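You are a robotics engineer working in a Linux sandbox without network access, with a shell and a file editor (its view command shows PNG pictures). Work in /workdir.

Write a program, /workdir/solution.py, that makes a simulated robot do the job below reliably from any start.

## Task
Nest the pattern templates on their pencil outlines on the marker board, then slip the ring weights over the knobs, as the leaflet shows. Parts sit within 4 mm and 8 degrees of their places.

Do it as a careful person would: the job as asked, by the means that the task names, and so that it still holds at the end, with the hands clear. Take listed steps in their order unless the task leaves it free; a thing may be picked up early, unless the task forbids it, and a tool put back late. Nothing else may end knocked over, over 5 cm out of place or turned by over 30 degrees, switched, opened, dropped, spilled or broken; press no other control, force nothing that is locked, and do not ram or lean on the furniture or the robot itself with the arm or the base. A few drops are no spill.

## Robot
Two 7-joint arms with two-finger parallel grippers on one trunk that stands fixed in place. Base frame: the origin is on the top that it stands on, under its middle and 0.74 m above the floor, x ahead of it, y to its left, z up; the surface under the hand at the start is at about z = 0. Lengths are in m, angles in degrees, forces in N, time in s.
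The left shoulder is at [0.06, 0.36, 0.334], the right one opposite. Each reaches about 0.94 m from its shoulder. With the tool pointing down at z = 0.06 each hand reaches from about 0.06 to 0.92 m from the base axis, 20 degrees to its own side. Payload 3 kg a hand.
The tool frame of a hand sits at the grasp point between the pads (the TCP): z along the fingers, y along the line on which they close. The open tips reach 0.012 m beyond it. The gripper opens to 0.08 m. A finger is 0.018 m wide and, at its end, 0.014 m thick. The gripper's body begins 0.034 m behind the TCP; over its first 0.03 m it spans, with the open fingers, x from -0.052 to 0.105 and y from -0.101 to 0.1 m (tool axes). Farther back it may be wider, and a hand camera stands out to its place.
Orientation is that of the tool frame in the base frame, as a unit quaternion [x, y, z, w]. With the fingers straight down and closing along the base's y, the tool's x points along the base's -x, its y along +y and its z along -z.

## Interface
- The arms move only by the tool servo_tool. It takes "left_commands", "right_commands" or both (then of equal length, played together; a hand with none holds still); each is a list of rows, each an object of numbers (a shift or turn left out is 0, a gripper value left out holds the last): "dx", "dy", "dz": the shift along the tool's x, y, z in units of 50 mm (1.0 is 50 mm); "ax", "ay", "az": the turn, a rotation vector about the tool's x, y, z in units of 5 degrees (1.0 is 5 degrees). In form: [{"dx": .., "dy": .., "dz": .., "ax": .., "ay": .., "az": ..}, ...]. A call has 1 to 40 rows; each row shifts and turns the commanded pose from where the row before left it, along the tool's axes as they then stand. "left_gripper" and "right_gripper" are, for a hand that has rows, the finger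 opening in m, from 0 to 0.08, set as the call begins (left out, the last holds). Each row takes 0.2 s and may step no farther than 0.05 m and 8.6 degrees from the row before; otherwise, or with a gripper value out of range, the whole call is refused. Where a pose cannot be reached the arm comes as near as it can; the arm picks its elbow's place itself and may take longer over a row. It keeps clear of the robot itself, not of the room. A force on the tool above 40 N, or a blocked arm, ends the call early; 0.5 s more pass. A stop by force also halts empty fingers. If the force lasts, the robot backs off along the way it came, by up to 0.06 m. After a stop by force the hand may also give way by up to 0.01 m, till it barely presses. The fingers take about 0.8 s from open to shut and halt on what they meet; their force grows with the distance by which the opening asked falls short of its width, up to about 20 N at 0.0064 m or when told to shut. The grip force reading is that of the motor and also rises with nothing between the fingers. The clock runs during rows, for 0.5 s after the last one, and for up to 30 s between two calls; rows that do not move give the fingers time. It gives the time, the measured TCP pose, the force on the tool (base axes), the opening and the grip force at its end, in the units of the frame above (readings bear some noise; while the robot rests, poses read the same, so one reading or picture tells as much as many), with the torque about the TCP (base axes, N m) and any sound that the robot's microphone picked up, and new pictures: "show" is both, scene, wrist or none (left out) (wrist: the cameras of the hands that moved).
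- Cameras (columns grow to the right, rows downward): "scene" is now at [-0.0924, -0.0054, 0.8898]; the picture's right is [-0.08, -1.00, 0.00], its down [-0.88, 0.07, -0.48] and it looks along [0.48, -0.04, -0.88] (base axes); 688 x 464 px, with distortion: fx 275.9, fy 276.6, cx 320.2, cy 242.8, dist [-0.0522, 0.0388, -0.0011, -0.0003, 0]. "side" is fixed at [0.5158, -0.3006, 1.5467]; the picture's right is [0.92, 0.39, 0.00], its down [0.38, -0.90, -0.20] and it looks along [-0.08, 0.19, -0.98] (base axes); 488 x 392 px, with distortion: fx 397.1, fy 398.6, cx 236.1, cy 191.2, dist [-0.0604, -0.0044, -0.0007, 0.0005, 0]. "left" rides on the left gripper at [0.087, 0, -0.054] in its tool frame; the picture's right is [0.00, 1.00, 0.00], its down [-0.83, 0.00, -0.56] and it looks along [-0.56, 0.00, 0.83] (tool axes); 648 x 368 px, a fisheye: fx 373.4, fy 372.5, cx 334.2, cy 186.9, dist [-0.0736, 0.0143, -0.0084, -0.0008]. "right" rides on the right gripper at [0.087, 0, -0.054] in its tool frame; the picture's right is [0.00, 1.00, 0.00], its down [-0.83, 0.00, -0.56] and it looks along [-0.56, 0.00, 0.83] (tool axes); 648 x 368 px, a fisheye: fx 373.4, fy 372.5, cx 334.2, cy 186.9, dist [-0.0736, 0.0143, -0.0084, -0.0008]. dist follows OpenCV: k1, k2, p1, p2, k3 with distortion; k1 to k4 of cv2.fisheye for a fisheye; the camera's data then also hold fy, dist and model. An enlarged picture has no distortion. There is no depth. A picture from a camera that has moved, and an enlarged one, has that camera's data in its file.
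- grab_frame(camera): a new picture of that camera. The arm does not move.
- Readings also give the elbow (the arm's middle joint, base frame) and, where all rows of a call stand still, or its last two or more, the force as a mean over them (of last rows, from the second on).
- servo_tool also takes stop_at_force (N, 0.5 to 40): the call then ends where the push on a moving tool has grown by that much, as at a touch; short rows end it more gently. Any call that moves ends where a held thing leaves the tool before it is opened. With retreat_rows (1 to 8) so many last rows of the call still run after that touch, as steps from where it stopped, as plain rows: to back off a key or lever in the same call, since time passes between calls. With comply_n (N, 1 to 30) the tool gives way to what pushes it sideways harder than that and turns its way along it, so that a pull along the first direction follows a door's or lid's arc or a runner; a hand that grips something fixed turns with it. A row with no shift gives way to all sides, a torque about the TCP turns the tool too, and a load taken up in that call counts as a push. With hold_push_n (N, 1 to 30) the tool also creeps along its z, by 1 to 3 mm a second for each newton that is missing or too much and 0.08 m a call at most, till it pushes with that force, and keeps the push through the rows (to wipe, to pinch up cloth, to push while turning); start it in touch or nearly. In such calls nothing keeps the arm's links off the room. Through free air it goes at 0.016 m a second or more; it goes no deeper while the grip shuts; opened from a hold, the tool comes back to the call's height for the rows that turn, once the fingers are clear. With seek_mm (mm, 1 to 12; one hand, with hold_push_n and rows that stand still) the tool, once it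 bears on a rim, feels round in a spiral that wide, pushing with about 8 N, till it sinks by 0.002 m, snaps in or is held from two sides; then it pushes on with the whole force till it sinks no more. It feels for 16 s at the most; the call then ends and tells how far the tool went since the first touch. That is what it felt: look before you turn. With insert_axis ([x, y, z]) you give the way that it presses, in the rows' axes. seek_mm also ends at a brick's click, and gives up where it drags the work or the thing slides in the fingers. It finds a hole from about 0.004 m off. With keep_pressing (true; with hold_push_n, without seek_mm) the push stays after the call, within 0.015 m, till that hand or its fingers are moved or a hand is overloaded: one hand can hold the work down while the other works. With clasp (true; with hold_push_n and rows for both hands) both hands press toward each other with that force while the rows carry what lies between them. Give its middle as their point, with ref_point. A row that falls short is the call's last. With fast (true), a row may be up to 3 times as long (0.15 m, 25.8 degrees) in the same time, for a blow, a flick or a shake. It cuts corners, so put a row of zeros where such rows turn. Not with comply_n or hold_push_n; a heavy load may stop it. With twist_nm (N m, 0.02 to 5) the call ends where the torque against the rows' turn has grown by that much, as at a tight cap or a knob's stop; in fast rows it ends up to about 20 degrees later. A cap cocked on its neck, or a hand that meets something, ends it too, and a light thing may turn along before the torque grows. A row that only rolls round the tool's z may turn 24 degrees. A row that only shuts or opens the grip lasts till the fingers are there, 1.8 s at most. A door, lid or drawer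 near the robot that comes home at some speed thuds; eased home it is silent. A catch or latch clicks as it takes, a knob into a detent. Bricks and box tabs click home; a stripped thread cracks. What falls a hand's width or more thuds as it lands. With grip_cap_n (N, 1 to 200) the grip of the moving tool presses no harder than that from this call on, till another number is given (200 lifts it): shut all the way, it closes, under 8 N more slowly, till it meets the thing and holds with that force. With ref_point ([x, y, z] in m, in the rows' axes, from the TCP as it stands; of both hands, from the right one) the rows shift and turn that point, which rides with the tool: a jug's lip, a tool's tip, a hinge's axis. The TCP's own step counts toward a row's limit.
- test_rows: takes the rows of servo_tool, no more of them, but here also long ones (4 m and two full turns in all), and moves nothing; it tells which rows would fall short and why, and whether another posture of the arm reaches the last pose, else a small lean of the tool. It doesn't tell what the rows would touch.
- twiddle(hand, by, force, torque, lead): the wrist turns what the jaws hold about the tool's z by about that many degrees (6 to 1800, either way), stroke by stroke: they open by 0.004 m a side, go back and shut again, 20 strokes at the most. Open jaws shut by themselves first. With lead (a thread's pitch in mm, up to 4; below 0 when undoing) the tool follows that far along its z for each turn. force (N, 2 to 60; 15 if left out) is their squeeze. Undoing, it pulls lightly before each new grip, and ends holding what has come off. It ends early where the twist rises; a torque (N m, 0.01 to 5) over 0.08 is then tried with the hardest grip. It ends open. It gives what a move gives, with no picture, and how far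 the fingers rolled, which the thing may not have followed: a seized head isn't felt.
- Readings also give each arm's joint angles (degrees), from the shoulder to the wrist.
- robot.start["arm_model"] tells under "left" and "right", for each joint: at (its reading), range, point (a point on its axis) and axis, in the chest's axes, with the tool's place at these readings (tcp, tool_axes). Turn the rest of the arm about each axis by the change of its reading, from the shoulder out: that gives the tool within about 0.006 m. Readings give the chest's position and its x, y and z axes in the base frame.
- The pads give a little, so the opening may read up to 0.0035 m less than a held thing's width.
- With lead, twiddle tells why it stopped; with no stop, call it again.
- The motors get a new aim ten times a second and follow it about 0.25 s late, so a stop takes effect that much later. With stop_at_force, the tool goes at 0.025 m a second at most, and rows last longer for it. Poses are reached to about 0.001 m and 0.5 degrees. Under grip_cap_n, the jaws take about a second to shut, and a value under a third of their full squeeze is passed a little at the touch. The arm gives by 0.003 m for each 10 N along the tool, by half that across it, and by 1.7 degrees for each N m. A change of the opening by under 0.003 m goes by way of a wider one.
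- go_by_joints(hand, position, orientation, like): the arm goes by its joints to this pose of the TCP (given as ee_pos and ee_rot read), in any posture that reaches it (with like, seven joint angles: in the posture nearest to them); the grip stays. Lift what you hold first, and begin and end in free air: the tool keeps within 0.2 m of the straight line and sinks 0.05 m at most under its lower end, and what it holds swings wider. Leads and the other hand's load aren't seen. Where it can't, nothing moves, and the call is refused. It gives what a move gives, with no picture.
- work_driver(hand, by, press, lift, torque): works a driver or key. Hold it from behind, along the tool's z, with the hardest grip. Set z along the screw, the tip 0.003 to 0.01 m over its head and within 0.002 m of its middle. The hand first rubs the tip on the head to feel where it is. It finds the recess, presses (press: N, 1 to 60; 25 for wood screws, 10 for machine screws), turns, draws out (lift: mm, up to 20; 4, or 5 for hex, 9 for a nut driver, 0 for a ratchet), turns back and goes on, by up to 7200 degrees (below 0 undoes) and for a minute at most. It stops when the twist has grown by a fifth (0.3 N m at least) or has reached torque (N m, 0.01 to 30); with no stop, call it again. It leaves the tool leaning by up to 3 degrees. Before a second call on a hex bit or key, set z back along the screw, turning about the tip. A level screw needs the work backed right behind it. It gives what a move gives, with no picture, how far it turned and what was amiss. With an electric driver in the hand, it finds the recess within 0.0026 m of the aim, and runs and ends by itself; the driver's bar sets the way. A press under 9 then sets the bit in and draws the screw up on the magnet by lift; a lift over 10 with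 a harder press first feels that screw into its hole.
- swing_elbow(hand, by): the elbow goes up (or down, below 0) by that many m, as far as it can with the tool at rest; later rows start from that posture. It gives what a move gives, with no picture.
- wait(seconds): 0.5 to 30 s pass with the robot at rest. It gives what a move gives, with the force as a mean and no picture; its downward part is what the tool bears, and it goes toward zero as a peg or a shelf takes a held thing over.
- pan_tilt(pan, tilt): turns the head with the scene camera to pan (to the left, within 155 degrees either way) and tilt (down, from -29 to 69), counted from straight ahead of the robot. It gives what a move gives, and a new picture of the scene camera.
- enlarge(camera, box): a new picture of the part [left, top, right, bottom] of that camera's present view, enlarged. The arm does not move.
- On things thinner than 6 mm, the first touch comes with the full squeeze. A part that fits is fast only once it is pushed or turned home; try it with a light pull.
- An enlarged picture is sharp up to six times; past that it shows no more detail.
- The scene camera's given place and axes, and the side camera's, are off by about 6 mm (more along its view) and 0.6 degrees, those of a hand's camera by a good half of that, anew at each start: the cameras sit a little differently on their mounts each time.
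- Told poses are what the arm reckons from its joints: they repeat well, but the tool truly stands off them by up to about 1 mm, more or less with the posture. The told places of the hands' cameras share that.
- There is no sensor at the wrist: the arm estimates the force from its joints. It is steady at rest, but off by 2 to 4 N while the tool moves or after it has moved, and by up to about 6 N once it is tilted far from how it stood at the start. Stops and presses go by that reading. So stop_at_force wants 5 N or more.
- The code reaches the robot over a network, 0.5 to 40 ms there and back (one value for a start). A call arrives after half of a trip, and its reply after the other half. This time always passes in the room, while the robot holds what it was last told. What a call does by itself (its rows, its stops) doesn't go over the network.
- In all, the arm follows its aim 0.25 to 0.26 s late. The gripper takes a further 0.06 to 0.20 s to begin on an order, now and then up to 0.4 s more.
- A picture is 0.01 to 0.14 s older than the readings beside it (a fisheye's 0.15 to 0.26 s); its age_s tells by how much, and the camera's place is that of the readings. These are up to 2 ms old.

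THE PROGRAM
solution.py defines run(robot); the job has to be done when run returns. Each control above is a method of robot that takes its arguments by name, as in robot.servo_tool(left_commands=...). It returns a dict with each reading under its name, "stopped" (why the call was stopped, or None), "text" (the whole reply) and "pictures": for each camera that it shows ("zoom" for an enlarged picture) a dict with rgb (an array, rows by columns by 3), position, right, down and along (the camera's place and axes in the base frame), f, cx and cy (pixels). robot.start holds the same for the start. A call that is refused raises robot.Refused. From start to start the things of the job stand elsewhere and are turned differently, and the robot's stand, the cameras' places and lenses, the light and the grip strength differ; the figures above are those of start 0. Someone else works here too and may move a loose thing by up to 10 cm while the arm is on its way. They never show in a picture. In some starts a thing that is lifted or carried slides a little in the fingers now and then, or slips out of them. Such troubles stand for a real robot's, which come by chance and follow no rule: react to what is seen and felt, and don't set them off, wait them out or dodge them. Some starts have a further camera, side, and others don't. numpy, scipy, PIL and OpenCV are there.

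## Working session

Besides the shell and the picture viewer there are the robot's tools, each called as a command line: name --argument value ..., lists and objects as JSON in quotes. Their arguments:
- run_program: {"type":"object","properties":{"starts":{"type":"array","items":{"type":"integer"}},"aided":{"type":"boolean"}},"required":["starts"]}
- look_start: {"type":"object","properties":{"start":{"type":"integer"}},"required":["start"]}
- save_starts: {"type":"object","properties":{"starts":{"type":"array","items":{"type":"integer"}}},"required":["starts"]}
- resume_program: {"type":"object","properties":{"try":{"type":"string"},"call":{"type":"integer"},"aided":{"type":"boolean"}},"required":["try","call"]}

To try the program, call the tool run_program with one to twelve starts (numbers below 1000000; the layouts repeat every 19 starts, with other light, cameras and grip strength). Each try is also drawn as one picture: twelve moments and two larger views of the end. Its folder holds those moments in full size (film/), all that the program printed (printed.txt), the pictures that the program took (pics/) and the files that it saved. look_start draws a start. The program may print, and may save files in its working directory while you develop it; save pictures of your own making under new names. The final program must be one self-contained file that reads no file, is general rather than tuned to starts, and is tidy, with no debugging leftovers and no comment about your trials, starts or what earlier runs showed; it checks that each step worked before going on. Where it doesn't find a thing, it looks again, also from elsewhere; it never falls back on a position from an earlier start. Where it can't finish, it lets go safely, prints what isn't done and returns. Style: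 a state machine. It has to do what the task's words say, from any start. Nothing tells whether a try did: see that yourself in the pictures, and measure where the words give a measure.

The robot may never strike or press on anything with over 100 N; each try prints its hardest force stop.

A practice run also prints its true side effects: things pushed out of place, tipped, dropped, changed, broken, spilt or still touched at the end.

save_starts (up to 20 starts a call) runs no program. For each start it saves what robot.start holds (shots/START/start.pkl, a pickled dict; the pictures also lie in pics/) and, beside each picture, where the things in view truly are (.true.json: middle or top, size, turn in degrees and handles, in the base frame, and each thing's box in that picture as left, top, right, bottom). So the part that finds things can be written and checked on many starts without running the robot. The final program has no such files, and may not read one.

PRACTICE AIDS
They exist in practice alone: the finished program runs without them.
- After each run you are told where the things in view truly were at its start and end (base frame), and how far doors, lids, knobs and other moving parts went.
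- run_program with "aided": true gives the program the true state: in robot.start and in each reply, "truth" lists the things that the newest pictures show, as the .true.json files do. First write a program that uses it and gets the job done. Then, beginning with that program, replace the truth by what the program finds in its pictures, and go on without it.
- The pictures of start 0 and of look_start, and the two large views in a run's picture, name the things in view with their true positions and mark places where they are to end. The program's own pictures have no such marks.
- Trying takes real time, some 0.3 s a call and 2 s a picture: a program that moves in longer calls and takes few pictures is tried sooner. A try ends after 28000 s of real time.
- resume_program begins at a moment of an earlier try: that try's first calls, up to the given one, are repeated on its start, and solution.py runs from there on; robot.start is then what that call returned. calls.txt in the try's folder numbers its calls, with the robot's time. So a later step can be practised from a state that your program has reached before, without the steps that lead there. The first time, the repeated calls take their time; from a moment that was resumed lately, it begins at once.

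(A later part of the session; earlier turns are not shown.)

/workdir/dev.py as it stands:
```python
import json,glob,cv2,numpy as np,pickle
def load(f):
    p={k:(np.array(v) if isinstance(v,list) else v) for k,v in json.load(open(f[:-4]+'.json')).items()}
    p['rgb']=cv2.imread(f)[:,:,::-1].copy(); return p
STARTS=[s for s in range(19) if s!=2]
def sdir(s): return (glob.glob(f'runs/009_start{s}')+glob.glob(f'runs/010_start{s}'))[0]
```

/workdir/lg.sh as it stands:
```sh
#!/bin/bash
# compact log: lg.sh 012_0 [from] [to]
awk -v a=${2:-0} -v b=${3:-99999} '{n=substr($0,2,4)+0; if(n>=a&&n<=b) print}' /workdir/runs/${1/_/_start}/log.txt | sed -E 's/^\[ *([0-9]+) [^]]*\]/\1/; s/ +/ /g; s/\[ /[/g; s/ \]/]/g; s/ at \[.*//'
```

run_program --starts '[5,21,19,20,22,25,26,27,28,29,30,32]'

```text
start 5: the program ran to its end; ended at 900 s after 578 calls; force stops 0; side effects: none; picture: runs/022_start5/film.png
truly, at the start (base frame, m): marker board middle [0.331, 0.159, 0.007], turned -92.0 degrees; pocket flap template middle [0.225, 0.572, 0.021], turned -90.0 degrees; pocket flap template middle [0.225, 0.418, 0.021], turned 90.0 degrees; diamond gusset template middle [0.108, -0.099, 0.015], turned 7.0 degrees; vent gusset template middle [0.572, -0.203, 0.015], turned -163.0 degrees; vent gusset template middle [0.221, -0.301, 0.021], turned -127.0 degrees; pocket flap template middle [0.312, 0.572, 0.021], turned 90.0 degrees; pocket flap template middle [0.349, 0.412, 0.021], turned -92.0 degrees; cuff template middle [0.318, -0.122, 0.021], turned -90.0 degrees; zip guard template middle [0.106, -0.229, 0.015], turned 95.0 degrees; placket template middle [0.407, -0.118, 0.021], turned -90.0 degrees; sleeve tab template middle [0.407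, -0.272, 0.021], turned -90.0 degrees; ring weight middle [0.396, 0.719, 0.007], turned 160.0 degrees; ring weight middle [0.119, 0.585, 0.007], turned -13.0 degrees; ring weight middle [0.564, 0.602, 0.007], turned -167.0 degrees; ring weight middle [0.415, 0.399, 0.013], turned 89.0 degrees
truly, at the end (base frame, m): marker board middle [0.331, 0.159, 0.007], turned -92.0 degrees; pocket flap template middle [0.312, 0.229, 0.024], turned -92.0 degrees; pocket flap template middle [0.306, 0.091, 0.024], turned -93.0 degrees; diamond gusset template middle [0.28, 0.161, 0.024], turned -3.0 degrees; vent gusset template middle [0.284, 0.283, 0.024], turned 87.0 degrees; vent gusset template middle [0.274, 0.039, 0.024], turned -92.0 degrees; pocket flap template middle [0.251, 0.231, 0.024], turned 87.0 degrees; pocket flap template middle [0.246, 0.094, 0.024], turned 88.0 degrees; cuff template middle [0.373, 0.203, 0.024], turned -93.0 degrees; zip guard template middle [0.367, 0.066, 0.024], turned -92.0 degrees; placket template middle [0.426, 0.206, 0.024], turned -92.0 degrees; sleeve tab template middle [0.42, 0.078, 0.024], turned -92.0 degrees; ring weight middle [0.306, 0.091, 0.02], turned -142.0 degrees; ring weight middle [0.251, 0.232, 0.02], turned -96.0 degrees; ring weight middle [0.246, 0.094, 0.02], turned 22.0 degrees; ring weight middle [0.312, 0.23, 0.02], turned 57.0 degrees
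CARRY: the right arm did not finish its move (stopped (right hand): the held thing left the tool; the commanded pose is now the measured one)
GRASP: the left arm did not finish its move (stopped in row 8 (left hand): the held thing left the tool; the commanded pose is now the measured one)
CARRY: the left arm did not finish its move (stopped (left hand): the held thing left the tool; the commanded pose is now the measured one)
All parts are in place.

start 21: the program ran to its end; ended at 918 s after 604 calls; force stops 0; side effects: none; picture: runs/022_start21/film.png
truly, at the start (base frame, m): marker board middle [0.305, 0.06, 0.007], turned -90.0 degrees; pocket flap template middle [0.225, 0.472, 0.021], turned -90.0 degrees; pocket flap template middle [0.225, 0.318, 0.021], turned 90.0 degrees; diamond gusset template middle [0.116, -0.097, 0.015], turned -32.0 degrees; vent gusset template middle [0.513, -0.365, 0.015], turned 174.0 degrees; vent gusset template middle [0.212, -0.203, 0.021], turned 9.0 degrees; pocket flap template middle [0.312, 0.472, 0.021], turned 90.0 degrees; pocket flap template middle [0.335, 0.315, 0.021], turned 90.0 degrees; cuff template middle [0.318, -0.222, 0.021], turned -90.0 degrees; zip guard template middle [0.512, -0.207, 0.015], turned 178.0 degrees; placket template middle [0.407, -0.218, 0.021], turned -90.0 degrees; sleeve tab template middle [0.407, -0.372, 0.021], turned -90.0 degrees; ring weight middle [0.472, 0.425, 0.007], turned -115.0 degrees; ring weight middle [0.515, 0.348, 0.007], turned -33.0 degrees; ring weight middle [0.592, 0.457, 0.007], turned -165.0 degrees; ring weight middle [0.404, 0.352, 0.013], turned -92.0 degrees
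truly, at the end (base frame, m): marker board middle [0.305, 0.06, 0.007], turned -90.0 degrees; pocket flap template middle [0.284, 0.128, 0.024], turned -90.0 degrees; pocket flap template middle [0.284, -0.009, 0.024], turned -90.0 degrees; diamond gusset template middle [0.254, 0.059, 0.024], turned -90.0 degrees; vent gusset template middle [0.253, 0.183, 0.024], turned 89.0 degrees; vent gusset template middle [0.254, -0.062, 0.024], turned -90.0 degrees; pocket flap template middle [0.223, -0.009, 0.024], turned 90.0 degrees; pocket flap template middle [0.222, 0.128, 0.024], turned 90.0 degrees; cuff template middle [0.346, 0.107, 0.024], turned -90.0 degrees; zip guard template middle [0.345, -0.031, 0.024], turned -90.0 degrees; placket template middle [0.397, 0.111, 0.024], turned -90.0 degrees; sleeve tab template middle [0.397, -0.018, 0.024], turned -90.0 degrees; ring weight middle [0.284, 0.128, 0.02], turned -132.0 degrees; ring weight middle [0.222, -0.009, 0.02], turned -132.0 degrees; ring weight middle [0.283, -0.009, 0.02], turned 166.0 degrees; ring weight middle [0.222, 0.129, 0.02], turned -141.0 degrees
SET_DOWN: the diamond gusset has shifted in the fingers
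SET_DOWN: the right arm did not finish its move (stopped in row 8 (right hand): the force on the tool changed by as much as was asked; the commanded pose now lies on the row's line, as far along as the tool got)
GRASP: the left arm did not finish its move (stopped in row 8 (left hand): the held thing left the tool; the commanded pose is now the measured one)
SET_DOWN: the ring weight has shifted in the fingers
GRASP: the right arm did not finish its move (stopped in row 8 (right hand): the held thing left the tool; the commanded pose is now the measured one)
All parts are in place.

start 19: the program ran to its end; ended at 703 s after 440 calls; force stops 0; side effects: none; picture: runs/022_start19/film.png
truly, at the start (base frame, m): marker board middle [0.334, 0.011, 0.007], turned 165.0 degrees; pocket flap template middle [0.634, 0.416, 0.015], turned 94.0 degrees; pocket flap template middle [0.275, 0.268, 0.021], turned 90.0 degrees; diamond gusset template middle [0.271, -0.285, 0.021], turned -4.0 degrees; vent gusset template middle [0.177, -0.43, 0.015], turned 125.0 degrees; vent gusset template middle [0.277, -0.423, 0.021], turned 57.0 degrees; pocket flap template middle [0.362, 0.422, 0.021], turned 90.0 degrees; pocket flap template middle [0.362, 0.268, 0.021], turned -90.0 degrees; cuff template middle [0.368, -0.272, 0.021], turned -90.0 degrees; zip guard template middle [0.587, -0.449, 0.015], turned 87.0 degrees; placket template middle [0.457, -0.268, 0.021], turned -90.0 degrees; sleeve tab template middle [0.4, -0.544, 0.015], turned -161.0 degrees; ring weight middle [0.453, 0.459, 0.013], turned -90.0 degrees; ring weight middle [0.267, 0.449, 0.013], turned -86.0 degrees; ring weight middle [0.464, 0.56, 0.007], turned -76.0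 degrees; ring weight middle [0.452, 0.371, 0.013], turned 1.0 degrees
truly, at the end (base frame, m): marker board middle [0.334, 0.011, 0.007], turned 165.0 degrees; pocket flap template middle [0.42, 0.073, 0.024], turned -15.0 degrees; pocket flap template middle [0.274, 0.049, 0.024], turned 165.0 degrees; diamond gusset template middle [0.347, 0.061, 0.024], turned 166.0 degrees; vent gusset template middle [0.23, 0.093, 0.024], turned 167.0 degrees; vent gusset template middle [0.465, 0.03, 0.024], turned -14.0 degrees; pocket flap template middle [0.406, 0.014, 0.024], turned 165.0 degrees; pocket flap template middle [0.288, 0.108, 0.024], turned -15.0 degrees; cuff template middle [0.369, -0.039, 0.024], turned 165.0 degrees; zip guard template middle [0.236, -0.005, 0.024], turned 165.0 degrees; placket template middle [0.36, -0.091, 0.024], turned 166.0 degrees; sleeve tab template middle [0.236, -0.058, 0.024], turned 166.0 degrees; ring weight middle [0.289, 0.108, 0.02], turned 165.0 degrees; ring weight middle [0.273, 0.05, 0.02], turned 180.0 degrees; ring weight middle [0.405, 0.014, 0.02], turned -140.0 degrees; ring weight middle [0.42, 0.073, 0.02], turned -64.0 degrees
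All parts are in place.

start 20: the program ran to its end; ended at 805 s after 533 calls; force stops 0; side effects: none; picture: runs/022_start20/film.png
truly, at the start (base frame, m): marker board middle [0.355, -0.09, 0.007], turned -90.0 degrees; pocket flap template middle [0.275, 0.322, 0.021], turned -90.0 degrees; pocket flap template middle [0.194, 0.155, 0.015], turned 89.0 degrees; diamond gusset template middle [0.167, -0.208, 0.015], turned 9.0 degrees; vent gusset template middle [0.135, -0.605, 0.015], turned -70.0 degrees; vent gusset template middle [0.555, -0.496, 0.015], turned 27.0 degrees; pocket flap template middle [0.393, 0.357, 0.021], turned -175.0 degrees; pocket flap template middle [0.362, 0.168, 0.021], turned -90.0 degrees; cuff template middle [0.368, -0.372, 0.021], turned -90.0 degrees; zip guard template middle [0.358, -0.522, 0.021], turned -170.0 degrees; placket template middle [0.457, -0.368, 0.021], turned -90.0 degrees; sleeve tab template middle [0.457, -0.522, 0.021], turned -90.0 degrees; ring weight middle [0.435, 0.207, 0.013], turned -159.0 degrees; ring weight middle [0.521, 0.212, 0.007], turned 158.0 degrees; ring weight middle [0.641, 0.276, 0.007], turned -58.0 degrees; ring weight middle [0.287, 0.211, 0.013], turned -117.0 degrees
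truly, at the end (base frame, m): marker board middle [0.355, -0.09, 0.007], turned -90.0 degrees; pocket flap template middle [0.333, -0.158, 0.024], turned -90.0 degrees; pocket flap template middle [0.273, -0.022, 0.024], turned 90.0 degrees; diamond gusset template middle [0.303, -0.09, 0.024], turned 0.0 degrees; vent gusset template middle [0.303, -0.212, 0.024], turned -90.0 degrees; vent gusset template middle [0.303, 0.031, 0.024], turned 90.0 degrees; pocket flap template middle [0.334, -0.022, 0.024], turned -90.0 degrees; pocket flap template middle [0.272, -0.159, 0.024], turned 89.0 degrees; cuff template middle [0.395, -0.045, 0.024], turned -90.0 degrees; zip guard template middle [0.396, -0.181, 0.024], turned -90.0 degrees; placket template middle [0.447, -0.039, 0.024], turned -90.0 degrees; sleeve tab template middle [0.447, -0.167, 0.024], turned -90.0 degrees; ring weight middle [0.272, -0.022, 0.02], turned 172.0 degrees; ring weight middle [0.333, -0.158, 0.02], turned 158.0 degrees; ring weight middle [0.272, -0.159, 0.02], turned -102.0 degrees; ring weight middle [0.334, -0.022, 0.02], turned -138.0 degrees
GRASP: the pocket flap is not in the fingers
SET_DOWN: the vent gusset has shifted in the fingers
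APPROACH: the vent gusset is not where it was
GRASP: the left arm did not finish its move (stopped in row 8 (left hand): the held thing left the tool; the commanded pose is now the measured one)
All parts are in place.

start 22: the program ran to its end; ended at 695 s after 448 calls; force stops 0; side effects: none; picture: runs/022_start22/film.png
truly, at the start (base frame, m): marker board middle [0.343, -0.092, 0.007], turned -91.0 degrees; pocket flap template middle [0.275, 0.322, 0.021], turned -90.0 degrees; pocket flap template middle [0.275, 0.168, 0.021], turned 90.0 degrees; diamond gusset template middle [0.263, -0.395, 0.021], turned 50.0 degrees; vent gusset template middle [0.424, -0.561, 0.021], turned -67.0 degrees; vent gusset template middle [0.323, -0.519, 0.021], turned -155.0 degrees; pocket flap template middle [0.362, 0.322, 0.021], turned 90.0 degrees; pocket flap template middle [0.362, 0.168, 0.021], turned -90.0 degrees; cuff template middle [0.368, -0.372, 0.021], turned -90.0 degrees; zip guard template middle [0.314, -0.646, 0.015], turned -169.0 degrees; placket template middle [0.457, -0.368, 0.021], turned -90.0 degrees; sleeve tab template middle [0.654, -0.442, 0.015], turned 122.0 degrees; ring weight middle [0.414, 0.471, 0.007], turned 131.0 degrees; ring weight middle [0.111, 0.216, 0.007], turned -18.0 degrees; ring weight middle [0.438, 0.15, 0.013], turned 124.0 degrees; ring weight middle [0.557, 0.177, 0.007], turned -152.0 degrees
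truly, at the end (base frame, m): marker board middle [0.343, -0.092, 0.007], turned -91.0 degrees; pocket flap template middle [0.321, -0.16, 0.024], turned -91.0 degrees; pocket flap template middle [0.261, -0.023, 0.024], turned 89.0 degrees; diamond gusset template middle [0.291, -0.091, 0.024], turned 89.0 degrees; vent gusset template middle [0.292, 0.031, 0.024], turned 89.0 degrees; vent gusset template middle [0.29, -0.213, 0.024], turned -90.0 degrees; pocket flap template middle [0.323, -0.023, 0.024], turned -90.0 degrees; pocket flap template middle [0.259, -0.159, 0.024], turned 89.0 degrees; cuff template middle [0.384, -0.046, 0.024], turned -90.0 degrees; zip guard template middle [0.382, -0.183, 0.024], turned -90.0 degrees; placket template middle [0.436, -0.042, 0.024], turned -91.0 degrees; sleeve tab template middle [0.434, -0.169, 0.024], turned -90.0 degrees; ring weight middle [0.323, -0.023, 0.02], turned 20.0 degrees; ring weight middle [0.384, -0.047, 0.02], turned 21.0 degrees; ring weight middle [0.261, -0.024, 0.02], turned 103.0 degrees; ring weight middle [0.259, -0.159, 0.02], turned -158.0 degrees
APPROACH: the vent gusset is not where it was
All parts are in place.

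start 25: the program ran to its end; ended at 761 s after 504 calls; force stops 0; side effects: none; picture: runs/022_start25/film.png
truly, at the start (base frame, m): marker board middle [0.345, 0.106, 0.007], turned -93.0 degrees; pocket flap template middle [0.275, 0.522, 0.021], turned -90.0 degrees; pocket flap template middle [0.275, 0.368, 0.021], turned 90.0 degrees; diamond gusset template middle [0.333, -0.101, 0.021], turned 8.0 degrees; vent gusset template middle [0.34, -0.312, 0.021], turned 44.0 degrees; vent gusset template middle [0.119, -0.115, 0.015], turned -75.0 degrees; pocket flap template middle [0.362, 0.522, 0.021], turned 90.0 degrees; pocket flap template middle [0.362, 0.368, 0.021], turned -90.0 degrees; cuff template middle [0.638, -0.231, 0.015], turned -102.0 degrees; zip guard template middle [0.075, -0.234, 0.015], turned 34.0 degrees; placket template middle [0.258, -0.165, 0.021], turned 91.0 degrees; sleeve tab template middle [0.457, -0.322, 0.021], turned -90.0 degrees; ring weight middle [0.428, 0.652, 0.007], turned -123.0 degrees; ring weight middle [0.447, 0.442, 0.013], turned 156.0 degrees; ring weight middle [0.549, 0.543, 0.007], turned 145.0 degrees; ring weight middle [0.59, 0.443, 0.007], turned -89.0 degrees
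truly, at the end (base frame, m): marker board middle [0.345, 0.106, 0.007], turned -93.0 degrees; pocket flap template middle [0.326, 0.175, 0.024], turned -93.0 degrees; pocket flap template middle [0.321, 0.038, 0.024], turned -92.0 degrees; diamond gusset template middle [0.293, 0.108, 0.024], turned -3.0 degrees; vent gusset template middle [0.298, 0.231, 0.024], turned 87.0 degrees; vent gusset template middle [0.288, -0.014, 0.024], turned -93.0 degrees; pocket flap template middle [0.266, 0.177, 0.024], turned 87.0 degrees; pocket flap template middle [0.259, 0.041, 0.024], turned 88.0 degrees; cuff template middle [0.387, 0.15, 0.024], turned -92.0 degrees; zip guard template middle [0.381, 0.014, 0.024], turned -93.0 degrees; placket template middle [0.44, 0.152, 0.024], turned -92.0 degrees; sleeve tab template middle [0.434, 0.025, 0.024], turned -93.0 degrees; ring weight middle [0.387, 0.151, 0.02], turned -106.0 degrees; ring weight middle [0.26, 0.041, 0.02], turned 94.0 degrees; ring weight middle [0.326, 0.175, 0.02], turned 93.0 degrees; ring weight middle [0.321, 0.038, 0.02], turned -151.0 degrees
GRASP: the pocket flap is not in the fingers
GRASP: the left arm did not finish its move (stopped in row 8 (left hand): the held thing left the tool; the commanded pose is now the measured one)
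All parts are in place.

start 26: the program ran to its end; ended at 727 s after 475 calls; force stops 0; side effects: none; picture: runs/022_start26/film.png
truly, at the start (base frame, m): marker board middle [0.337, 0.166, 0.007], turned -92.0 degrees; pocket flap template middle [0.225, 0.572, 0.021], turned -90.0 degrees; pocket flap template middle [0.087, 0.54, 0.015], turned -87.0 degrees; diamond gusset template middle [0.11, -0.066, 0.015], turned 143.0 degrees; vent gusset template middle [0.198, -0.181, 0.021], turned -50.0 degrees; vent gusset template middle [0.525, -0.376, 0.015], turned 111.0 degrees; pocket flap template middle [0.312, 0.572, 0.021], turned 90.0 degrees; pocket flap template middle [0.388, 0.449, 0.021], turned 89.0 degrees; cuff template middle [0.318, -0.122, 0.021], turned -90.0 degrees; zip guard template middle [0.314, -0.297, 0.021], turned 176.0 degrees; placket template middle [0.407, -0.118, 0.021], turned -90.0 degrees; sleeve tab template middle [0.407, -0.272, 0.021], turned -90.0 degrees; ring weight middle [0.574, 0.575, 0.007], turned -25.0 degrees; ring weight middle [0.361, 0.721, 0.007], turned -140.0 degrees; ring weight middle [0.232, 0.4, 0.013], turned 130.0 degrees; ring weight middle [0.508, 0.464, 0.007], turned 169.0 degrees
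truly, at the end (base frame, m): marker board middle [0.337, 0.166, 0.007], turned -92.0 degrees; pocket flap template middle [0.318, 0.235, 0.024], turned -92.0 degrees; pocket flap template middle [0.314, 0.098, 0.024], turned -92.0 degrees; diamond gusset template middle [0.285, 0.168, 0.024], turned 89.0 degrees; vent gusset template middle [0.281, 0.045, 0.024], turned -92.0 degrees; vent gusset template middle [0.289, 0.29, 0.024], turned 88.0 degrees; pocket flap template middle [0.252, 0.1, 0.024], turned 88.0 degrees; pocket flap template middle [0.257, 0.237, 0.024], turned 88.0 degrees; cuff template middle [0.379, 0.21, 0.024], turned -92.0 degrees; zip guard template middle [0.374, 0.073, 0.024], turned -93.0 degrees; placket template middle [0.431, 0.214, 0.024], turned -92.0 degrees; sleeve tab template middle [0.426, 0.085, 0.024], turned -92.0 degrees; ring weight middle [0.252, 0.101, 0.02], turned 163.0 degrees; ring weight middle [0.313, 0.097, 0.02], turned -82.0 degrees; ring weight middle [0.319, 0.236, 0.02], turned 118.0 degrees; ring weight middle [0.256, 0.237, 0.02], turned 77.0 degrees
APPROACH: the placket is not where it was
All parts are in place.

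start 27: the program ran to its end; ended at 765 s after 506 calls; force stops 0; side effects: none; picture: runs/022_start27/film.png
truly, at the start (base frame, m): marker board middle [0.361, -0.087, 0.007], turned -89.0 degrees; pocket flap template middle [0.275, 0.322, 0.021], turned -90.0 degrees; pocket flap template middle [0.336, 0.146, 0.021], turned 34.0 degrees; diamond gusset template middle [0.175, -0.197, 0.015], turned 177.0 degrees; vent gusset template middle [0.372, -0.651, 0.015], turned -11.0 degrees; pocket flap template middle [0.362, 0.322, 0.021], turned 90.0 degrees; pocket flap template middle [0.179, 0.002, 0.015], turned 89.0 degrees; cuff template middle [0.368, -0.372, 0.021], turned -90.0 degrees; zip guard template middle [0.558, -0.413, 0.015], turned 85.0 degrees; placket template middle [0.457, -0.368, 0.021], turned -90.0 degrees; sleeve tab template middle [0.571, -0.559, 0.015], turned 79.0 degrees; ring weight middle [0.165, 0.219, 0.007], turned -34.0 degrees; ring weight middle [0.605, 0.413, 0.007], turned -13.0 degrees; ring weight middle [0.513, 0.442, 0.007], turned 92.0 degrees; ring weight middle [0.462, 0.182, 0.013], turned 60.0 degrees; ring weight middle [0.303, -0.654, 0.007], turned 122.0 degrees
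truly, at the end (base frame, m): marker board middle [0.361, -0.087, 0.007], turned -89.0 degrees; pocket flap template middle [0.342, -0.155, 0.024], turned -88.0 degrees; pocket flap template middle [0.276, -0.019, 0.024], turned 92.0 degrees; diamond gusset template middle [0.309, -0.088, 0.024], turned 92.0 degrees; vent gusset template middle [0.306, 0.035, 0.024], turned 93.0 degrees; vent gusset template middle [0.313, -0.21, 0.024], turned -88.0 degrees; pocket flap template middle [0.338, -0.019, 0.024], turned -89.0 degrees; pocket flap template middle [0.281, -0.157, 0.024], turned 91.0 degrees; cuff template middle [0.4, -0.04, 0.024], turned -89.0 degrees; zip guard template middle [0.404, -0.176, 0.024], turned -89.0 degrees; placket template middle [0.452, -0.033, 0.024], turned -89.0 degrees; sleeve tab template middle [0.455, -0.162, 0.024], turned -88.0 degrees; ring weight middle [0.399, -0.04, 0.02], turned -3.0 degrees; ring weight middle [0.342, -0.155, 0.02], turned -81.0 degrees; ring weight middle [0.281, -0.157, 0.02], turned -27.0 degrees; ring weight middle [0.276, -0.019, 0.02], turned 11.0 degrees
GRASP: the placket is not in the fingers
CARRY: the left arm did not finish its move (stopped (left hand): the held thing left the tool; the commanded pose is now the measured one)
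All parts are in place.

start 28: the program ran to its end; ended at 1095 s after 657 calls; force stops 0; side effects: none; picture: runs/022_start28/film.png
truly, at the start (base frame, m): marker board middle [0.296, 0.154, 0.007], turned -90.0 degrees; pocket flap template middle [0.043, 0.52, 0.015], turned 56.0 degrees; pocket flap template middle [0.225, 0.418, 0.021], turned 90.0 degrees; diamond gusset template middle [0.271, -0.294, 0.021], turned 173.0 degrees; vent gusset template middle [0.245, -0.06, 0.021], turned -119.0 degrees; vent gusset template middle [0.391, -0.246, 0.021], turned -74.0 degrees; pocket flap template middle [0.574, 0.555, 0.015], turned -48.0 degrees; pocket flap template middle [0.312, 0.418, 0.021], turned -90.0 degrees; cuff template middle [0.318, -0.122, 0.021], turned -90.0 degrees; zip guard template middle [0.548, -0.205, 0.015], turned 92.0 degrees; placket template middle [0.407, -0.118, 0.021], turned -90.0 degrees; sleeve tab template middle [0.407, -0.365, 0.015], turned 179.0 degrees; ring weight middle [0.423, 0.467, 0.013], turned -157.0 degrees; ring weight middle [0.254, 0.533, 0.013], turned 52.0 degrees; ring weight middle [0.35, 0.706, 0.007], turned -102.0 degrees; ring weight middle [0.403, 0.381, 0.013], turned -90.0 degrees
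truly, at the end (base frame, m): marker board middle [0.296, 0.154, 0.007], turned -90.0 degrees; pocket flap template middle [0.273, 0.222, 0.024], turned -90.0 degrees; pocket flap template middle [0.274, 0.085, 0.024], turned -90.0 degrees; diamond gusset template middle [0.243, 0.153, 0.024], turned -179.0 degrees; vent gusset template middle [0.244, 0.276, 0.024], turned 91.0 degrees; vent gusset template middle [0.245, 0.031, 0.024], turned -90.0 degrees; pocket flap template middle [0.213, 0.085, 0.024], turned 91.0 degrees; pocket flap template middle [0.213, 0.222, 0.024], turned 91.0 degrees; cuff template middle [0.335, 0.2, 0.024], turned -90.0 degrees; zip guard template middle [0.336, 0.063, 0.024], turned -90.0 degrees; placket template middle [0.387, 0.205, 0.024], turned -90.0 degrees; sleeve tab template middle [0.388, 0.077, 0.024], turned -90.0 degrees; ring weight middle [0.214, 0.085, 0.02], turned 163.0 degrees; ring weight middle [0.213, 0.221, 0.02], turned -27.0 degrees; ring weight middle [0.274, 0.085, 0.02], turned -33.0 degrees; ring weight middle [0.273, 0.222, 0.02], turned 143.0 degrees
GRASP: the pocket flap is not in the fingers
SET_DOWN: the right arm did not finish its move (stopped in row 8 (right hand): the force on the tool changed by as much as was asked; the commanded pose now lies on the row's line, as far along as the tool got)
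CARRY: the right arm did not finish its move (stopped (right hand): the held thing left the tool; the commanded pose is now the measured one)
GRASP: the ring weight is not in the fingers
SET_DOWN: the ring weight does not go into its place
CARRY: the ring weight cannot be set down as it is held
All parts are in place.

start 29: the program ran to its end; ended at 657 s after 425 calls; force stops 0; side effects: none; picture: runs/022_start29/film.png
truly, at the start (base frame, m): marker board middle [0.342, -0.09, 0.007], turned -90.0 degrees; pocket flap template middle [0.266, 0.319, 0.021], turned -89.0 degrees; pocket flap template middle [0.268, 0.165, 0.021], turned 91.0 degrees; diamond gusset template middle [0.387, -0.352, 0.021], turned 78.0 degrees; vent gusset template middle [0.283, -0.287, 0.021], turned -60.0 degrees; vent gusset template middle [0.208, -0.637, 0.015], turned 121.0 degrees; pocket flap template middle [0.353, 0.321, 0.021], turned 91.0 degrees; pocket flap template middle [0.355, 0.167, 0.021], turned -89.0 degrees; cuff template middle [0.174, -0.47, 0.015], turned 109.0 degrees; zip guard template middle [0.316, -0.512, 0.021], turned -142.0 degrees; placket template middle [0.457, -0.368, 0.021], turned -90.0 degrees; sleeve tab template middle [0.457, -0.522, 0.021], turned -90.0 degrees; ring weight middle [0.568, 0.237, 0.007], turned -76.0 degrees; ring weight middle [0.541, 0.374, 0.007], turned -57.0 degrees; ring weight middle [0.456, 0.151, 0.013], turned -145.0 degrees; ring weight middle [0.601, 0.14, 0.007], turned -19.0 degrees
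truly, at the end (base frame, m): marker board middle [0.342, -0.09, 0.007], turned -90.0 degrees; pocket flap template middle [0.32, -0.159, 0.024], turned -90.0 degrees; pocket flap template middle [0.26, -0.021, 0.024], turned 90.0 degrees; diamond gusset template middle [0.29, -0.09, 0.024], turned 90.0 degrees; vent gusset template middle [0.29, 0.032, 0.024], turned 91.0 degrees; vent gusset template middle [0.291, -0.212, 0.024], turned -92.0 degrees; pocket flap template middle [0.321, -0.022, 0.024], turned -90.0 degrees; pocket flap template middle [0.259, -0.158, 0.024], turned 90.0 degrees; cuff template middle [0.382, -0.044, 0.024], turned -90.0 degrees; zip guard template middle [0.381, -0.181, 0.024], turned -90.0 degrees; placket template middle [0.434, -0.04, 0.024], turned -90.0 degrees; sleeve tab template middle [0.433, -0.168, 0.024], turned -90.0 degrees; ring weight middle [0.26, -0.022, 0.02], turned -117.0 degrees; ring weight middle [0.321, -0.022, 0.02], turned -77.0 degrees; ring weight middle [0.258, -0.159, 0.02], turned 175.0 degrees; ring weight middle [0.382, -0.044, 0.02], turned -139.0 degrees
All parts are in place.

start 30: the program ran to its end; ended at 779 s after 506 calls; force stops 0; side effects: none; picture: runs/022_start30/film.png
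truly, at the start (base frame, m): marker board middle [0.25, 0.155, 0.007], turned -7.0 degrees; pocket flap template middle [0.225, 0.572, 0.021], turned -90.0 degrees; pocket flap template middle [0.276, 0.406, 0.021], turned -3.0 degrees; diamond gusset template middle [0.23, -0.07, 0.021], turned -70.0 degrees; vent gusset template middle [0.497, -0.092, 0.015], turned 51.0 degrees; vent gusset template middle [0.428, -0.391, 0.015], turned -103.0 degrees; pocket flap template middle [0.327, 0.709, 0.015], turned 176.0 degrees; pocket flap template middle [0.095, 0.528, 0.015], turned 66.0 degrees; cuff template middle [0.318, -0.122, 0.021], turned -90.0 degrees; zip guard template middle [0.05, -0.115, 0.015], turned -83.0 degrees; placket template middle [0.407, -0.118, 0.021], turned -90.0 degrees; sleeve tab template middle [0.493, -0.207, 0.015], turned 110.0 degrees; ring weight middle [0.573, 0.487, 0.007], turned -167.0 degrees; ring weight middle [0.495, 0.447, 0.007], turned 100.0 degrees; ring weight middle [0.389, 0.578, 0.013], turned 180.0 degrees; ring weight middle [0.297, 0.508, 0.013], turned 94.0 degrees
truly, at the end (base frame, m): marker board middle [0.25, 0.155, 0.007], turned -7.0 degrees; pocket flap template middle [0.172, 0.081, 0.024], turned 173.0 degrees; pocket flap template middle [0.308, 0.065, 0.024], turned 173.0 degrees; diamond gusset template middle [0.244, 0.103, 0.024], turned -97.0 degrees; vent gusset template middle [0.123, 0.118, 0.024], turned 174.0 degrees; vent gusset template middle [0.365, 0.089, 0.024], turned -7.0 degrees; pocket flap template middle [0.315, 0.125, 0.024], turned -7.0 degrees; pocket flap template middle [0.18, 0.141, 0.024], turned -7.0 degrees; cuff template middle [0.21, 0.199, 0.024], turned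 -7.0 degrees; zip guard template middle [0.345, 0.184, 0.024], turned -7.0 degrees; placket template middle [0.21, 0.252, 0.024], turned -7.0 degrees; sleeve tab template middle [0.337, 0.237, 0.024], turned -7.0 degrees; ring weight middle [0.209, 0.2, 0.02], turned 30.0 degrees; ring weight middle [0.308, 0.065, 0.02], turned 25.0 degrees; ring weight middle [0.173, 0.08, 0.02], turned 113.0 degrees; ring weight middle [0.18, 0.141, 0.02], turned 7.0 degrees
GRASP: the left arm did not finish its move (stopped in row 8 (left hand): the held thing left the tool; the commanded pose is now the measured one)
GRASP: the left arm did not finish its move (stopped in row 8 (left hand): the held thing left the tool; the commanded pose is now the measured one)
All parts are in place.

start 32: the program ran to its end; ended at 679 s after 427 calls; force stops 0; side effects: none; picture: runs/022_start32/film.png
truly, at the start (base frame, m): marker board middle [0.353, -0.095, 0.007], turned -87.0 degrees; pocket flap template middle [0.262, 0.33, 0.021], turned -91.0 degrees; pocket flap template middle [0.259, 0.176, 0.021], turned 89.0 degrees; diamond gusset template middle [0.284, -0.497, 0.021], turned 170.0 degrees; vent gusset template middle [0.123, -0.466, 0.015], turned -155.0 degrees; vent gusset template middle [0.341, -0.661, 0.015], turned 96.0 degrees; pocket flap template middle [0.349, 0.328, 0.021], turned 89.0 degrees; pocket flap template middle [0.346, 0.174, 0.021], turned -91.0 degrees; cuff template middle [0.368, -0.372, 0.021], turned -90.0 degrees; zip guard template middle [0.368, -0.533, 0.021], turned -90.0 degrees; placket template middle [0.457, -0.368, 0.021], turned -90.0 degrees; sleeve tab template middle [0.573, -0.566, 0.015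], turned -52.0 degrees; ring weight middle [0.596, 0.426, 0.007], turned -6.0 degrees; ring weight middle [0.654, 0.217, 0.007], turned 171.0 degrees; ring weight middle [0.317, 0.478, 0.007], turned 16.0 degrees; ring weight middle [0.428, 0.308, 0.013], turned -89.0 degrees
truly, at the end (base frame, m): marker board middle [0.353, -0.095, 0.007], turned -87.0 degrees; pocket flap template middle [0.335, -0.164, 0.024], turned -87.0 degrees; pocket flap template middle [0.269, -0.031, 0.024], turned 93.0 degrees; diamond gusset template middle [0.301, -0.097, 0.024], turned -88.0 degrees; vent gusset template middle [0.307, -0.219, 0.024], turned -88.0 degrees; vent gusset template middle [0.296, 0.025, 0.024], turned 92.0 degrees; pocket flap template middle [0.329, -0.027, 0.024], turned -87.0 degrees; pocket flap template middle [0.274, -0.167, 0.024], turned 92.0 degrees; cuff template middle [0.391, -0.047, 0.024], turned -87.0 degrees; zip guard template middle [0.397, -0.184, 0.024], turned -87.0 degrees; placket template middle [0.443, -0.04, 0.024], turned -88.0 degrees; sleeve tab template middle [0.448, -0.168, 0.024], turned -87.0 degrees; ring weight middle [0.274, -0.167, 0.02], turned -93.0 degrees; ring weight middle [0.329, -0.026, 0.02], turned 13.0 degrees; ring weight middle [0.335, -0.164, 0.02], turned 98.0 degrees; ring weight middle [0.269, -0.031, 0.02], turned -127.0 degrees
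All parts are in place.
```

```bash
cd /workdir && for r in 022_21 022_28; do echo == $r; ./lg.sh $r | grep -B7 -A2 "PRINT SET_DOWN\|PRINT CARRY: the ring" | cut -c1-170; done
```

```text
== 022_21
182 SET_DOWN
184 load v184 sup 1.00 d [0.1 -0.18 -0.] [-0.01 -0. -0.1]
184 board v184 sup 0.80 d [0.47 1.63 0.01] [0. 0. 0.01]
184 LOAD vs goal [-1.35 0.39 44.39] [0.01 -0. -0.03] misfit 1.42 w 12.9 F 0.5
186 servo_tool stopped in row 5 (left hand): the force on the tool changed by as much as was asked; the commanded pose now lies on the row's line, as far along as the too
186 SETTLE False 0 [0.05 -0.21 4.29] [0.06 -0.03 -0.08] h 4.3
189 load v189 sup 0.11 d [-0.07 0.12 -0.] [0. 0. -0.29]
189 PRINT SET_DOWN: the diamond gusset has shifted in the fingers
189 RECOVER
191 CARRY
--
341 CARRY
343 go right [399.46 110.83 81.81] [47. 29. 7. 117. 0. 37. 45.] dq 0.2
343 SET_DOWN
345 load v345 sup 0.61 d [0.04 -0.4 -0.03] [0.01 -0. 0.02]
345 board v345 sup 0.94 d [0.07 0.02 -0.36] [-0.1 -0.12 -0.01]
345 LOAD vs goal [-0.17 -0.54 44.4] [-0.01 0.07 0.04] misfit 0.60 w 12.1 F 0.1
346 servo_tool stopped in row 8 (right hand): the force on the tool changed by as much as was asked; the commanded pose now lies on the row's line, as far along as the to
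346 PRINT SET_DOWN: the right arm did not finish its move (stopped in row 8 (right hand): the force on the tool changed by as much as was asked; the commanded pose now li
346 RECOVER
349 CARRY
--
490 GRASP
493 CARRY
494 go left [498.2 429.92 66.65] [-9. 16. -0. 147. 0. 17. 0.] dq 0.9
495 go left [441.68 254.44 66.64] [16. 11. -0. 156. -0. 13. 11.] dq 1.2
496 go left [285.56 -9.01 66.3] [59. 14. -0. 149. -0. 16. 59.] dq 0.8
496 SET_DOWN
498 load v498 sup 0.00 d [0. 0. 0.] [-0. 0. 0.]
498 PRINT SET_DOWN: the ring weight has shifted in the fingers
498 RECOVER
501 CARRY
== 022_28
180 go right [306.69 120.35 97.61] [52. 22. 3. 135. -65. 4. -109.] dq 1.9
181 go right [243.85 279.9 74.5] [42. 43. 29. 113. -29. 12. -191.] dq 1.0
181 SET_DOWN
183 load v183 sup 0.87 d [-0.16 -0.03 -0.] [-0. 0. -0.04]
183 board v183 sup 0.97 d [0.08 -1.04 -0.14] [0.04 -0.08 0.28]
183 LOAD vs goal [0.27 -1.77 44.05] [0.06 -0.28 -0.54] misfit 1.91 w 9.0 F 0.0
184 servo_tool stopped in row 8 (right hand): the force on the tool changed by as much as was asked; the commanded pose now lies on the row's line, as far along as the to
184 PRINT SET_DOWN: the right arm did not finish its move (stopped in row 8 (right hand): the force on the tool changed by as much as was asked; the commanded pose now li
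184 RECOVER
188 SURVEY
--
562 load v562 sup 0.47 d [-0.01 -0.04 0.] [0. -0. -0.]
562 board v562 sup 0.81 d [-0.16 -0.06 0.16] [-0.08 0.1 0.02]
562 LOAD vs goal [0.93 1.49 38.69] [0.07 -0.26 0.28] misfit 1.83 w 39.8 F -1.3
563 arrival [0.56 -0.94 0.47] [-0.36 0.11 -0.2]
564 servo_tool stopped in row 17 (right hand): the force on the tool changed by as much as was asked; the commanded pose now lies on the row's line, as far along as the t
564 SETTLE False 0 [0.1 -0.78 6.89] [0.08 0.39 -0.05] h 7.2
565 arrival [0.8 -1.17 0.26] [0. 0. -0.]
565 PRINT SET_DOWN: the ring weight does not go into its place
565 RECOVER
567 CARRY
567 PRINT CARRY: the ring weight cannot be set down as it is held
567 RECOVER
569 CARRY
```

```bash
cd /workdir && ./lg.sh 022_28 | awk '$1>=535 && $1<=585' | cut -c1-150; python3 vc.py 022_21 184 189 345 498 022_28 183 562
```

```text
535 recognise v535 black [3.25 63.17] 0.58 ('ring weight', '[6.25 59.17 3.] [0. 0. 0.]')
535 SEEK v535 sup 0.50 d [3.69 -0.14 0.01] [-0. -0.01 7.49]
535 SEEK v535 sup 0.51 d [6.32 2.11 -5.16] [12.82 -9.67 -5.2]
535 measure v535 ring weight [0.52] face -1.00 NONE
535 LOOSE 3 ['ring', 'ring', 'ring']
535 EXAMINE
535 CHOOSE
535 INSPECT
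536 go right [313.8 171.03 228.88] [67. 31. -6. 87. 11. 91. 12.] dq 0.6
539 board v539 sup 0.94 d [0.35 -1.35 -0.04] [-0.12 0.06 0.33]
539 SEAT pocket flap [1.0] face 1.00 [0.22 0.13 0.] [0. -0. 0.24] misfit 0.47
539 SEAT pocket flap [0.99] face 1.00 [-0. 0.29 0.] [0. 0. 0.14] misfit 0.46
539 SEAT vent gusset [0.96] face 1.00 [-0.23 0.05 0.] [0. -0. 0.72] misfit 0.58
539 SEAT vent gusset [0.94] face 1.00 [-0. 0.43 0.] [-0. -0. -0.28] misfit 0.52
539 SEAT diamond gusset [1.0] face 1.00 [-0.31 0.63 0.] [-0. 0. 0.34] misfit 0.85
539 SEAT pocket flap [0.88] face 1.00 [0.26 -0.06 0.] [0. 0. 0.28] misfit 0.47
539 SEAT pocket flap [1.0] face 1.00 [0.26 0.13 0.] [-0. -0. -0.16] misfit 0.46
539 SEAT zip guard [0.97] face 1.00 [0.22 -0.36 0.] [-0. -0. -0.08] misfit 0.47
539 SEAT cuff [1.0] face 1.00 [-0.14 -0.02 0.] [0. 0. -0.04] misfit 0.18
539 SEAT sleeve tab [0.87] face 1.00 [-0.98 0.02 0.] [0. -0. 0.12] misfit 1.03
539 SEAT placket [1.0] face 1.00 [-0.25 -0.02 0.] [0. 0. -0.16] misfit 0.37
539 SEAT ring weight [0.86] face 1.00 [0.29 0.46 -0.] [-0. -0. 0.] misfit 0.54
539 SEAT ring weight [0.74] face 1.00 [0.24 0.47 -0.] [0. 0. 0.] misfit 0.52
539 CHOOSE
539 PLAN ring weight right cost 3.90 lean 32 from [403.21 381.31 6.] to [273.03 221.36] slot [66. 59. -2. 77. -25. 14. -142.]
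539 APPROACH
541 go right [403.21 381.31 69.55] [66. 59. -2. 77. -25. 14. -142.] dq 5.1
543 measure v543 ring weight [0.94] face 1.00 c 0.94 d [0.18 -0.45 -0.] [-0. -0. 0.]
543 GRASP
546 CARRY
547 go right [456.04 351.51 84.34] [69. 58. -9. 74. -28. 26. -132.] dq 1.8
548 go right [434.07 215.34 70.02] [69. 50. -7. 83. -29. 61. -55.] dq 0.8
549 go right [289.18 177.2 92.62] [71. 39. -11. 96. 22. 72. 28.] dq 3.3
550 go right [272.5 221.21 69.9] [64. 44. -1. 93. 28. 67. 36.] dq 0.6
550 SET_DOWN
552 load v552 sup 0.41 d [-0.05 -0.08 0.] [0. -0. -0.]
552 board v552 sup 0.95 d [0.06 0.08 0.15] [-0.06 0.1 -0.08]
552 LOAD vs goal [-0.17 -0.07 39.5] [0.26 0.07 -0.02] misfit 0.25 w 39.8 F -2.7
554 servo_tool stopped in row 16 (right hand): the force on the tool changed by as much as was asked; the commanded pose now lies on the row's line, a
554 SETTLE False 0 [0.39 -0.32 7.11] [0.03 0.32 -0.15] h 7.4
557 load v557 sup 0.52 d [0.09 0.07 -0.] [-0. 0. -0.]
557 board v557 sup 0.95 d [-0.21 -0.02 0.14] [-0.06 0.09 0.02]
557 LOAD vs goal [-0.14 -0.04 39.02] [-0.02 0.23 -0.11] misfit 0.25 w 39.8 F -1.6
559 servo_tool stopped in row 16 (right hand): the force on the tool changed by as much as was asked; the commanded pose now lies on the row's line, a
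559 SETTLE False 0 [1.15 0.14 6.92] [0.2 -0.19 0.24] h 7.2
560 arrival [0.68 -1.15 0.66] [-0. 0. 0.]
562 load v562 sup 0.47 d [-0.01 -0.04 0.] [0. -0. -0.]
562 board v562 sup 0.81 d [-0.16 -0.06 0.16] [-0.08 0.1 0.02]
562 LOAD vs goal [0.93 1.49 38.69] [0.07 -0.26 0.28] misfit 1.83 w 39.8 F -1.3
563 arrival [0.56 -0.94 0.47] [-0.36 0.11 -0.2]
564 servo_tool stopped in row 17 (right hand): the force on the tool changed by as much as was asked; the commanded pose now lies on the row's line, a
564 SETTLE False 0 [0.1 -0.78 6.89] [0.08 0.39 -0.05] h 7.2
565 arrival [0.8 -1.17 0.26] [0. 0. -0.]
565 PRINT SET_DOWN: the ring weight does not go into its place
565 RECOVER
567 CARRY
567 PRINT CARRY: the ring weight cannot be set down as it is held
567 RECOVER
569 CARRY
570 go right [289.19 -22.79 81.9] [46. 19. 5. 133. 11. 58. 13.] dq 0.9
570 SET_ASIDE
571 servo_tool stopped in row 15 (right hand): the force on the tool changed by as much as was asked; the commanded pose now lies on the row's line, a
571 RELEASE
573 arrival [0.2 -0.27 1.07] [0.02 -0.14 0.04]
573 CHOOSE
573 INSPECT
574 go right [312.61 170.83 228.88] [67. 31. -6. 88. 11. 91. 12.] dq 0.4
577 board v577 sup 0.95 d [0.04 -0.25 -0.06] [-0.1 0.06 0.04]
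577 SEAT pocket flap [1.0] face 1.00 [0.22 0.11 0.] [0. -0. 0.24] misfit 0.46
577 SEAT pocket flap [1.0] face 1.00 [-0. 0.29 0.] [0. 0. 0.12] misfit 0.44
577 SEAT vent gusset [0.97] face 1.00 [-0.19 0.02 0.] [0. -0. 0.69] misfit 0.52
577 SEAT vent gusset [0.94] face 1.00 [-0.03 0.48 0.] [-0. -0. -0.33] misfit 0.59
577 SEAT diamond gusset [1.0] face 1.00 [-0.33 0.6 0.] [-0. 0. 0.36] misfit 0.84
577 SEAT pocket flap [0.96] face 1.00 [0.07 -0.12 0.] [0. 0. 0.2] misfit 0.36
577 SEAT pocket flap [1.0] face 1.00 [0.2 0.15 0.] [-0. -0. -0.21] misfit 0.51
577 SEAT zip guard [0.98] face 1.00 [0.23 -0.37 0.] [-0. -0. -0.14] misfit 0.53
577 SEAT cuff [0.99] face 1.00 [-0.13 -0. 0.] [0. 0. -0.03] misfit 0.16
577 SEAT sleeve tab [0.87] face 1.00 [-0.96 0.01 0.] [0. -0. 0.1] misfit 1.01
577 SEAT placket [1.0] face 1.00 [-0.24 0. 0.] [0. 0. -0.17] misfit 0.39
577 SEAT ring weight [0.91] face 1.00 [0.23 0.44 -0.] [0. -0. 0.] misfit 0.50
577 SEAT ring weight [0.74] face 1.00 [0.28 0.49 -0.] [0. 0. 0.] misfit 0.56
577 CHOOSE
577 PLAN ring weight right cost 1.73 lean 12 from [289.63 -22.42 12.] to [272.97 221.44] slot [55. 13. -1. 149. 22. 27. 34.]
577 APPROACH
579 go right [289.63 -22.42 67.95] [55. 13. -1. 149. 22. 27. 34.] dq 1.1
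581 SEEK v581 sup 0.64 d [-0.01 0.01 0.] [-0.01 0. 0.53]
581 SEEK v581 sup 0.90 d [-1.55 -0.55 -4.89] [0.27 -1.29 0.46]
581 measure v581 ring weight [0.65] face 1.00 c 0.80 d [0.51 -0.65 -1.89] [0.27 -1.29 0.46]
581 CHOOSE
581 PLAN ring weight left cost 2.04 lean 32 from [289.37 -21.63 10.11] to [272.97 221.44] slot [60. 25. 5. 127. -22. 58. -19.]
581 APPROACH
583 go right [384.08 -219.33 439.27] [24. -24. -4. 125. 6. 98. 20.] dq 0.7
585 go left [394.51 301.88 319.52] [-7. -15. 14. 134. 6. 92. 1.] dq 0.3
184 part 1.0 35 35 [251.89  59.93  53.2    0.01  -0.01   0.61]
184 board 0.8 82 101 [305.25  60.14   0.01   0.     0.   -89.36]
189 part 0.11 10 35 [253.21  59.24  53.09   0.02   0.01   0.32]
345 part 0.61 49 72 [396.66 111.09  52.57  -0.11  -0.05 -89.73]
345 board 0.94 244 253 [305.71  59.2   -0.36  -0.1   -0.12 -89.75]
498 part 0.0 4 30 [285.39  -9.35  52.7    0.05   0.13 -29.68]
183 part 0.87 26 30 [243.89 280.12  52.5    0.02  -0.2   89.79]
183 board 0.97 104 107 [294.9  153.07  -0.14   0.04  -0.08 -89.67]
562 part 0.47 26 47 [271.54 220.67  51.8    0.04  -0.38 140.57]
562 board 0.81 224 235 [295.04 153.18   0.16  -0.08   0.1  -89.71]
```

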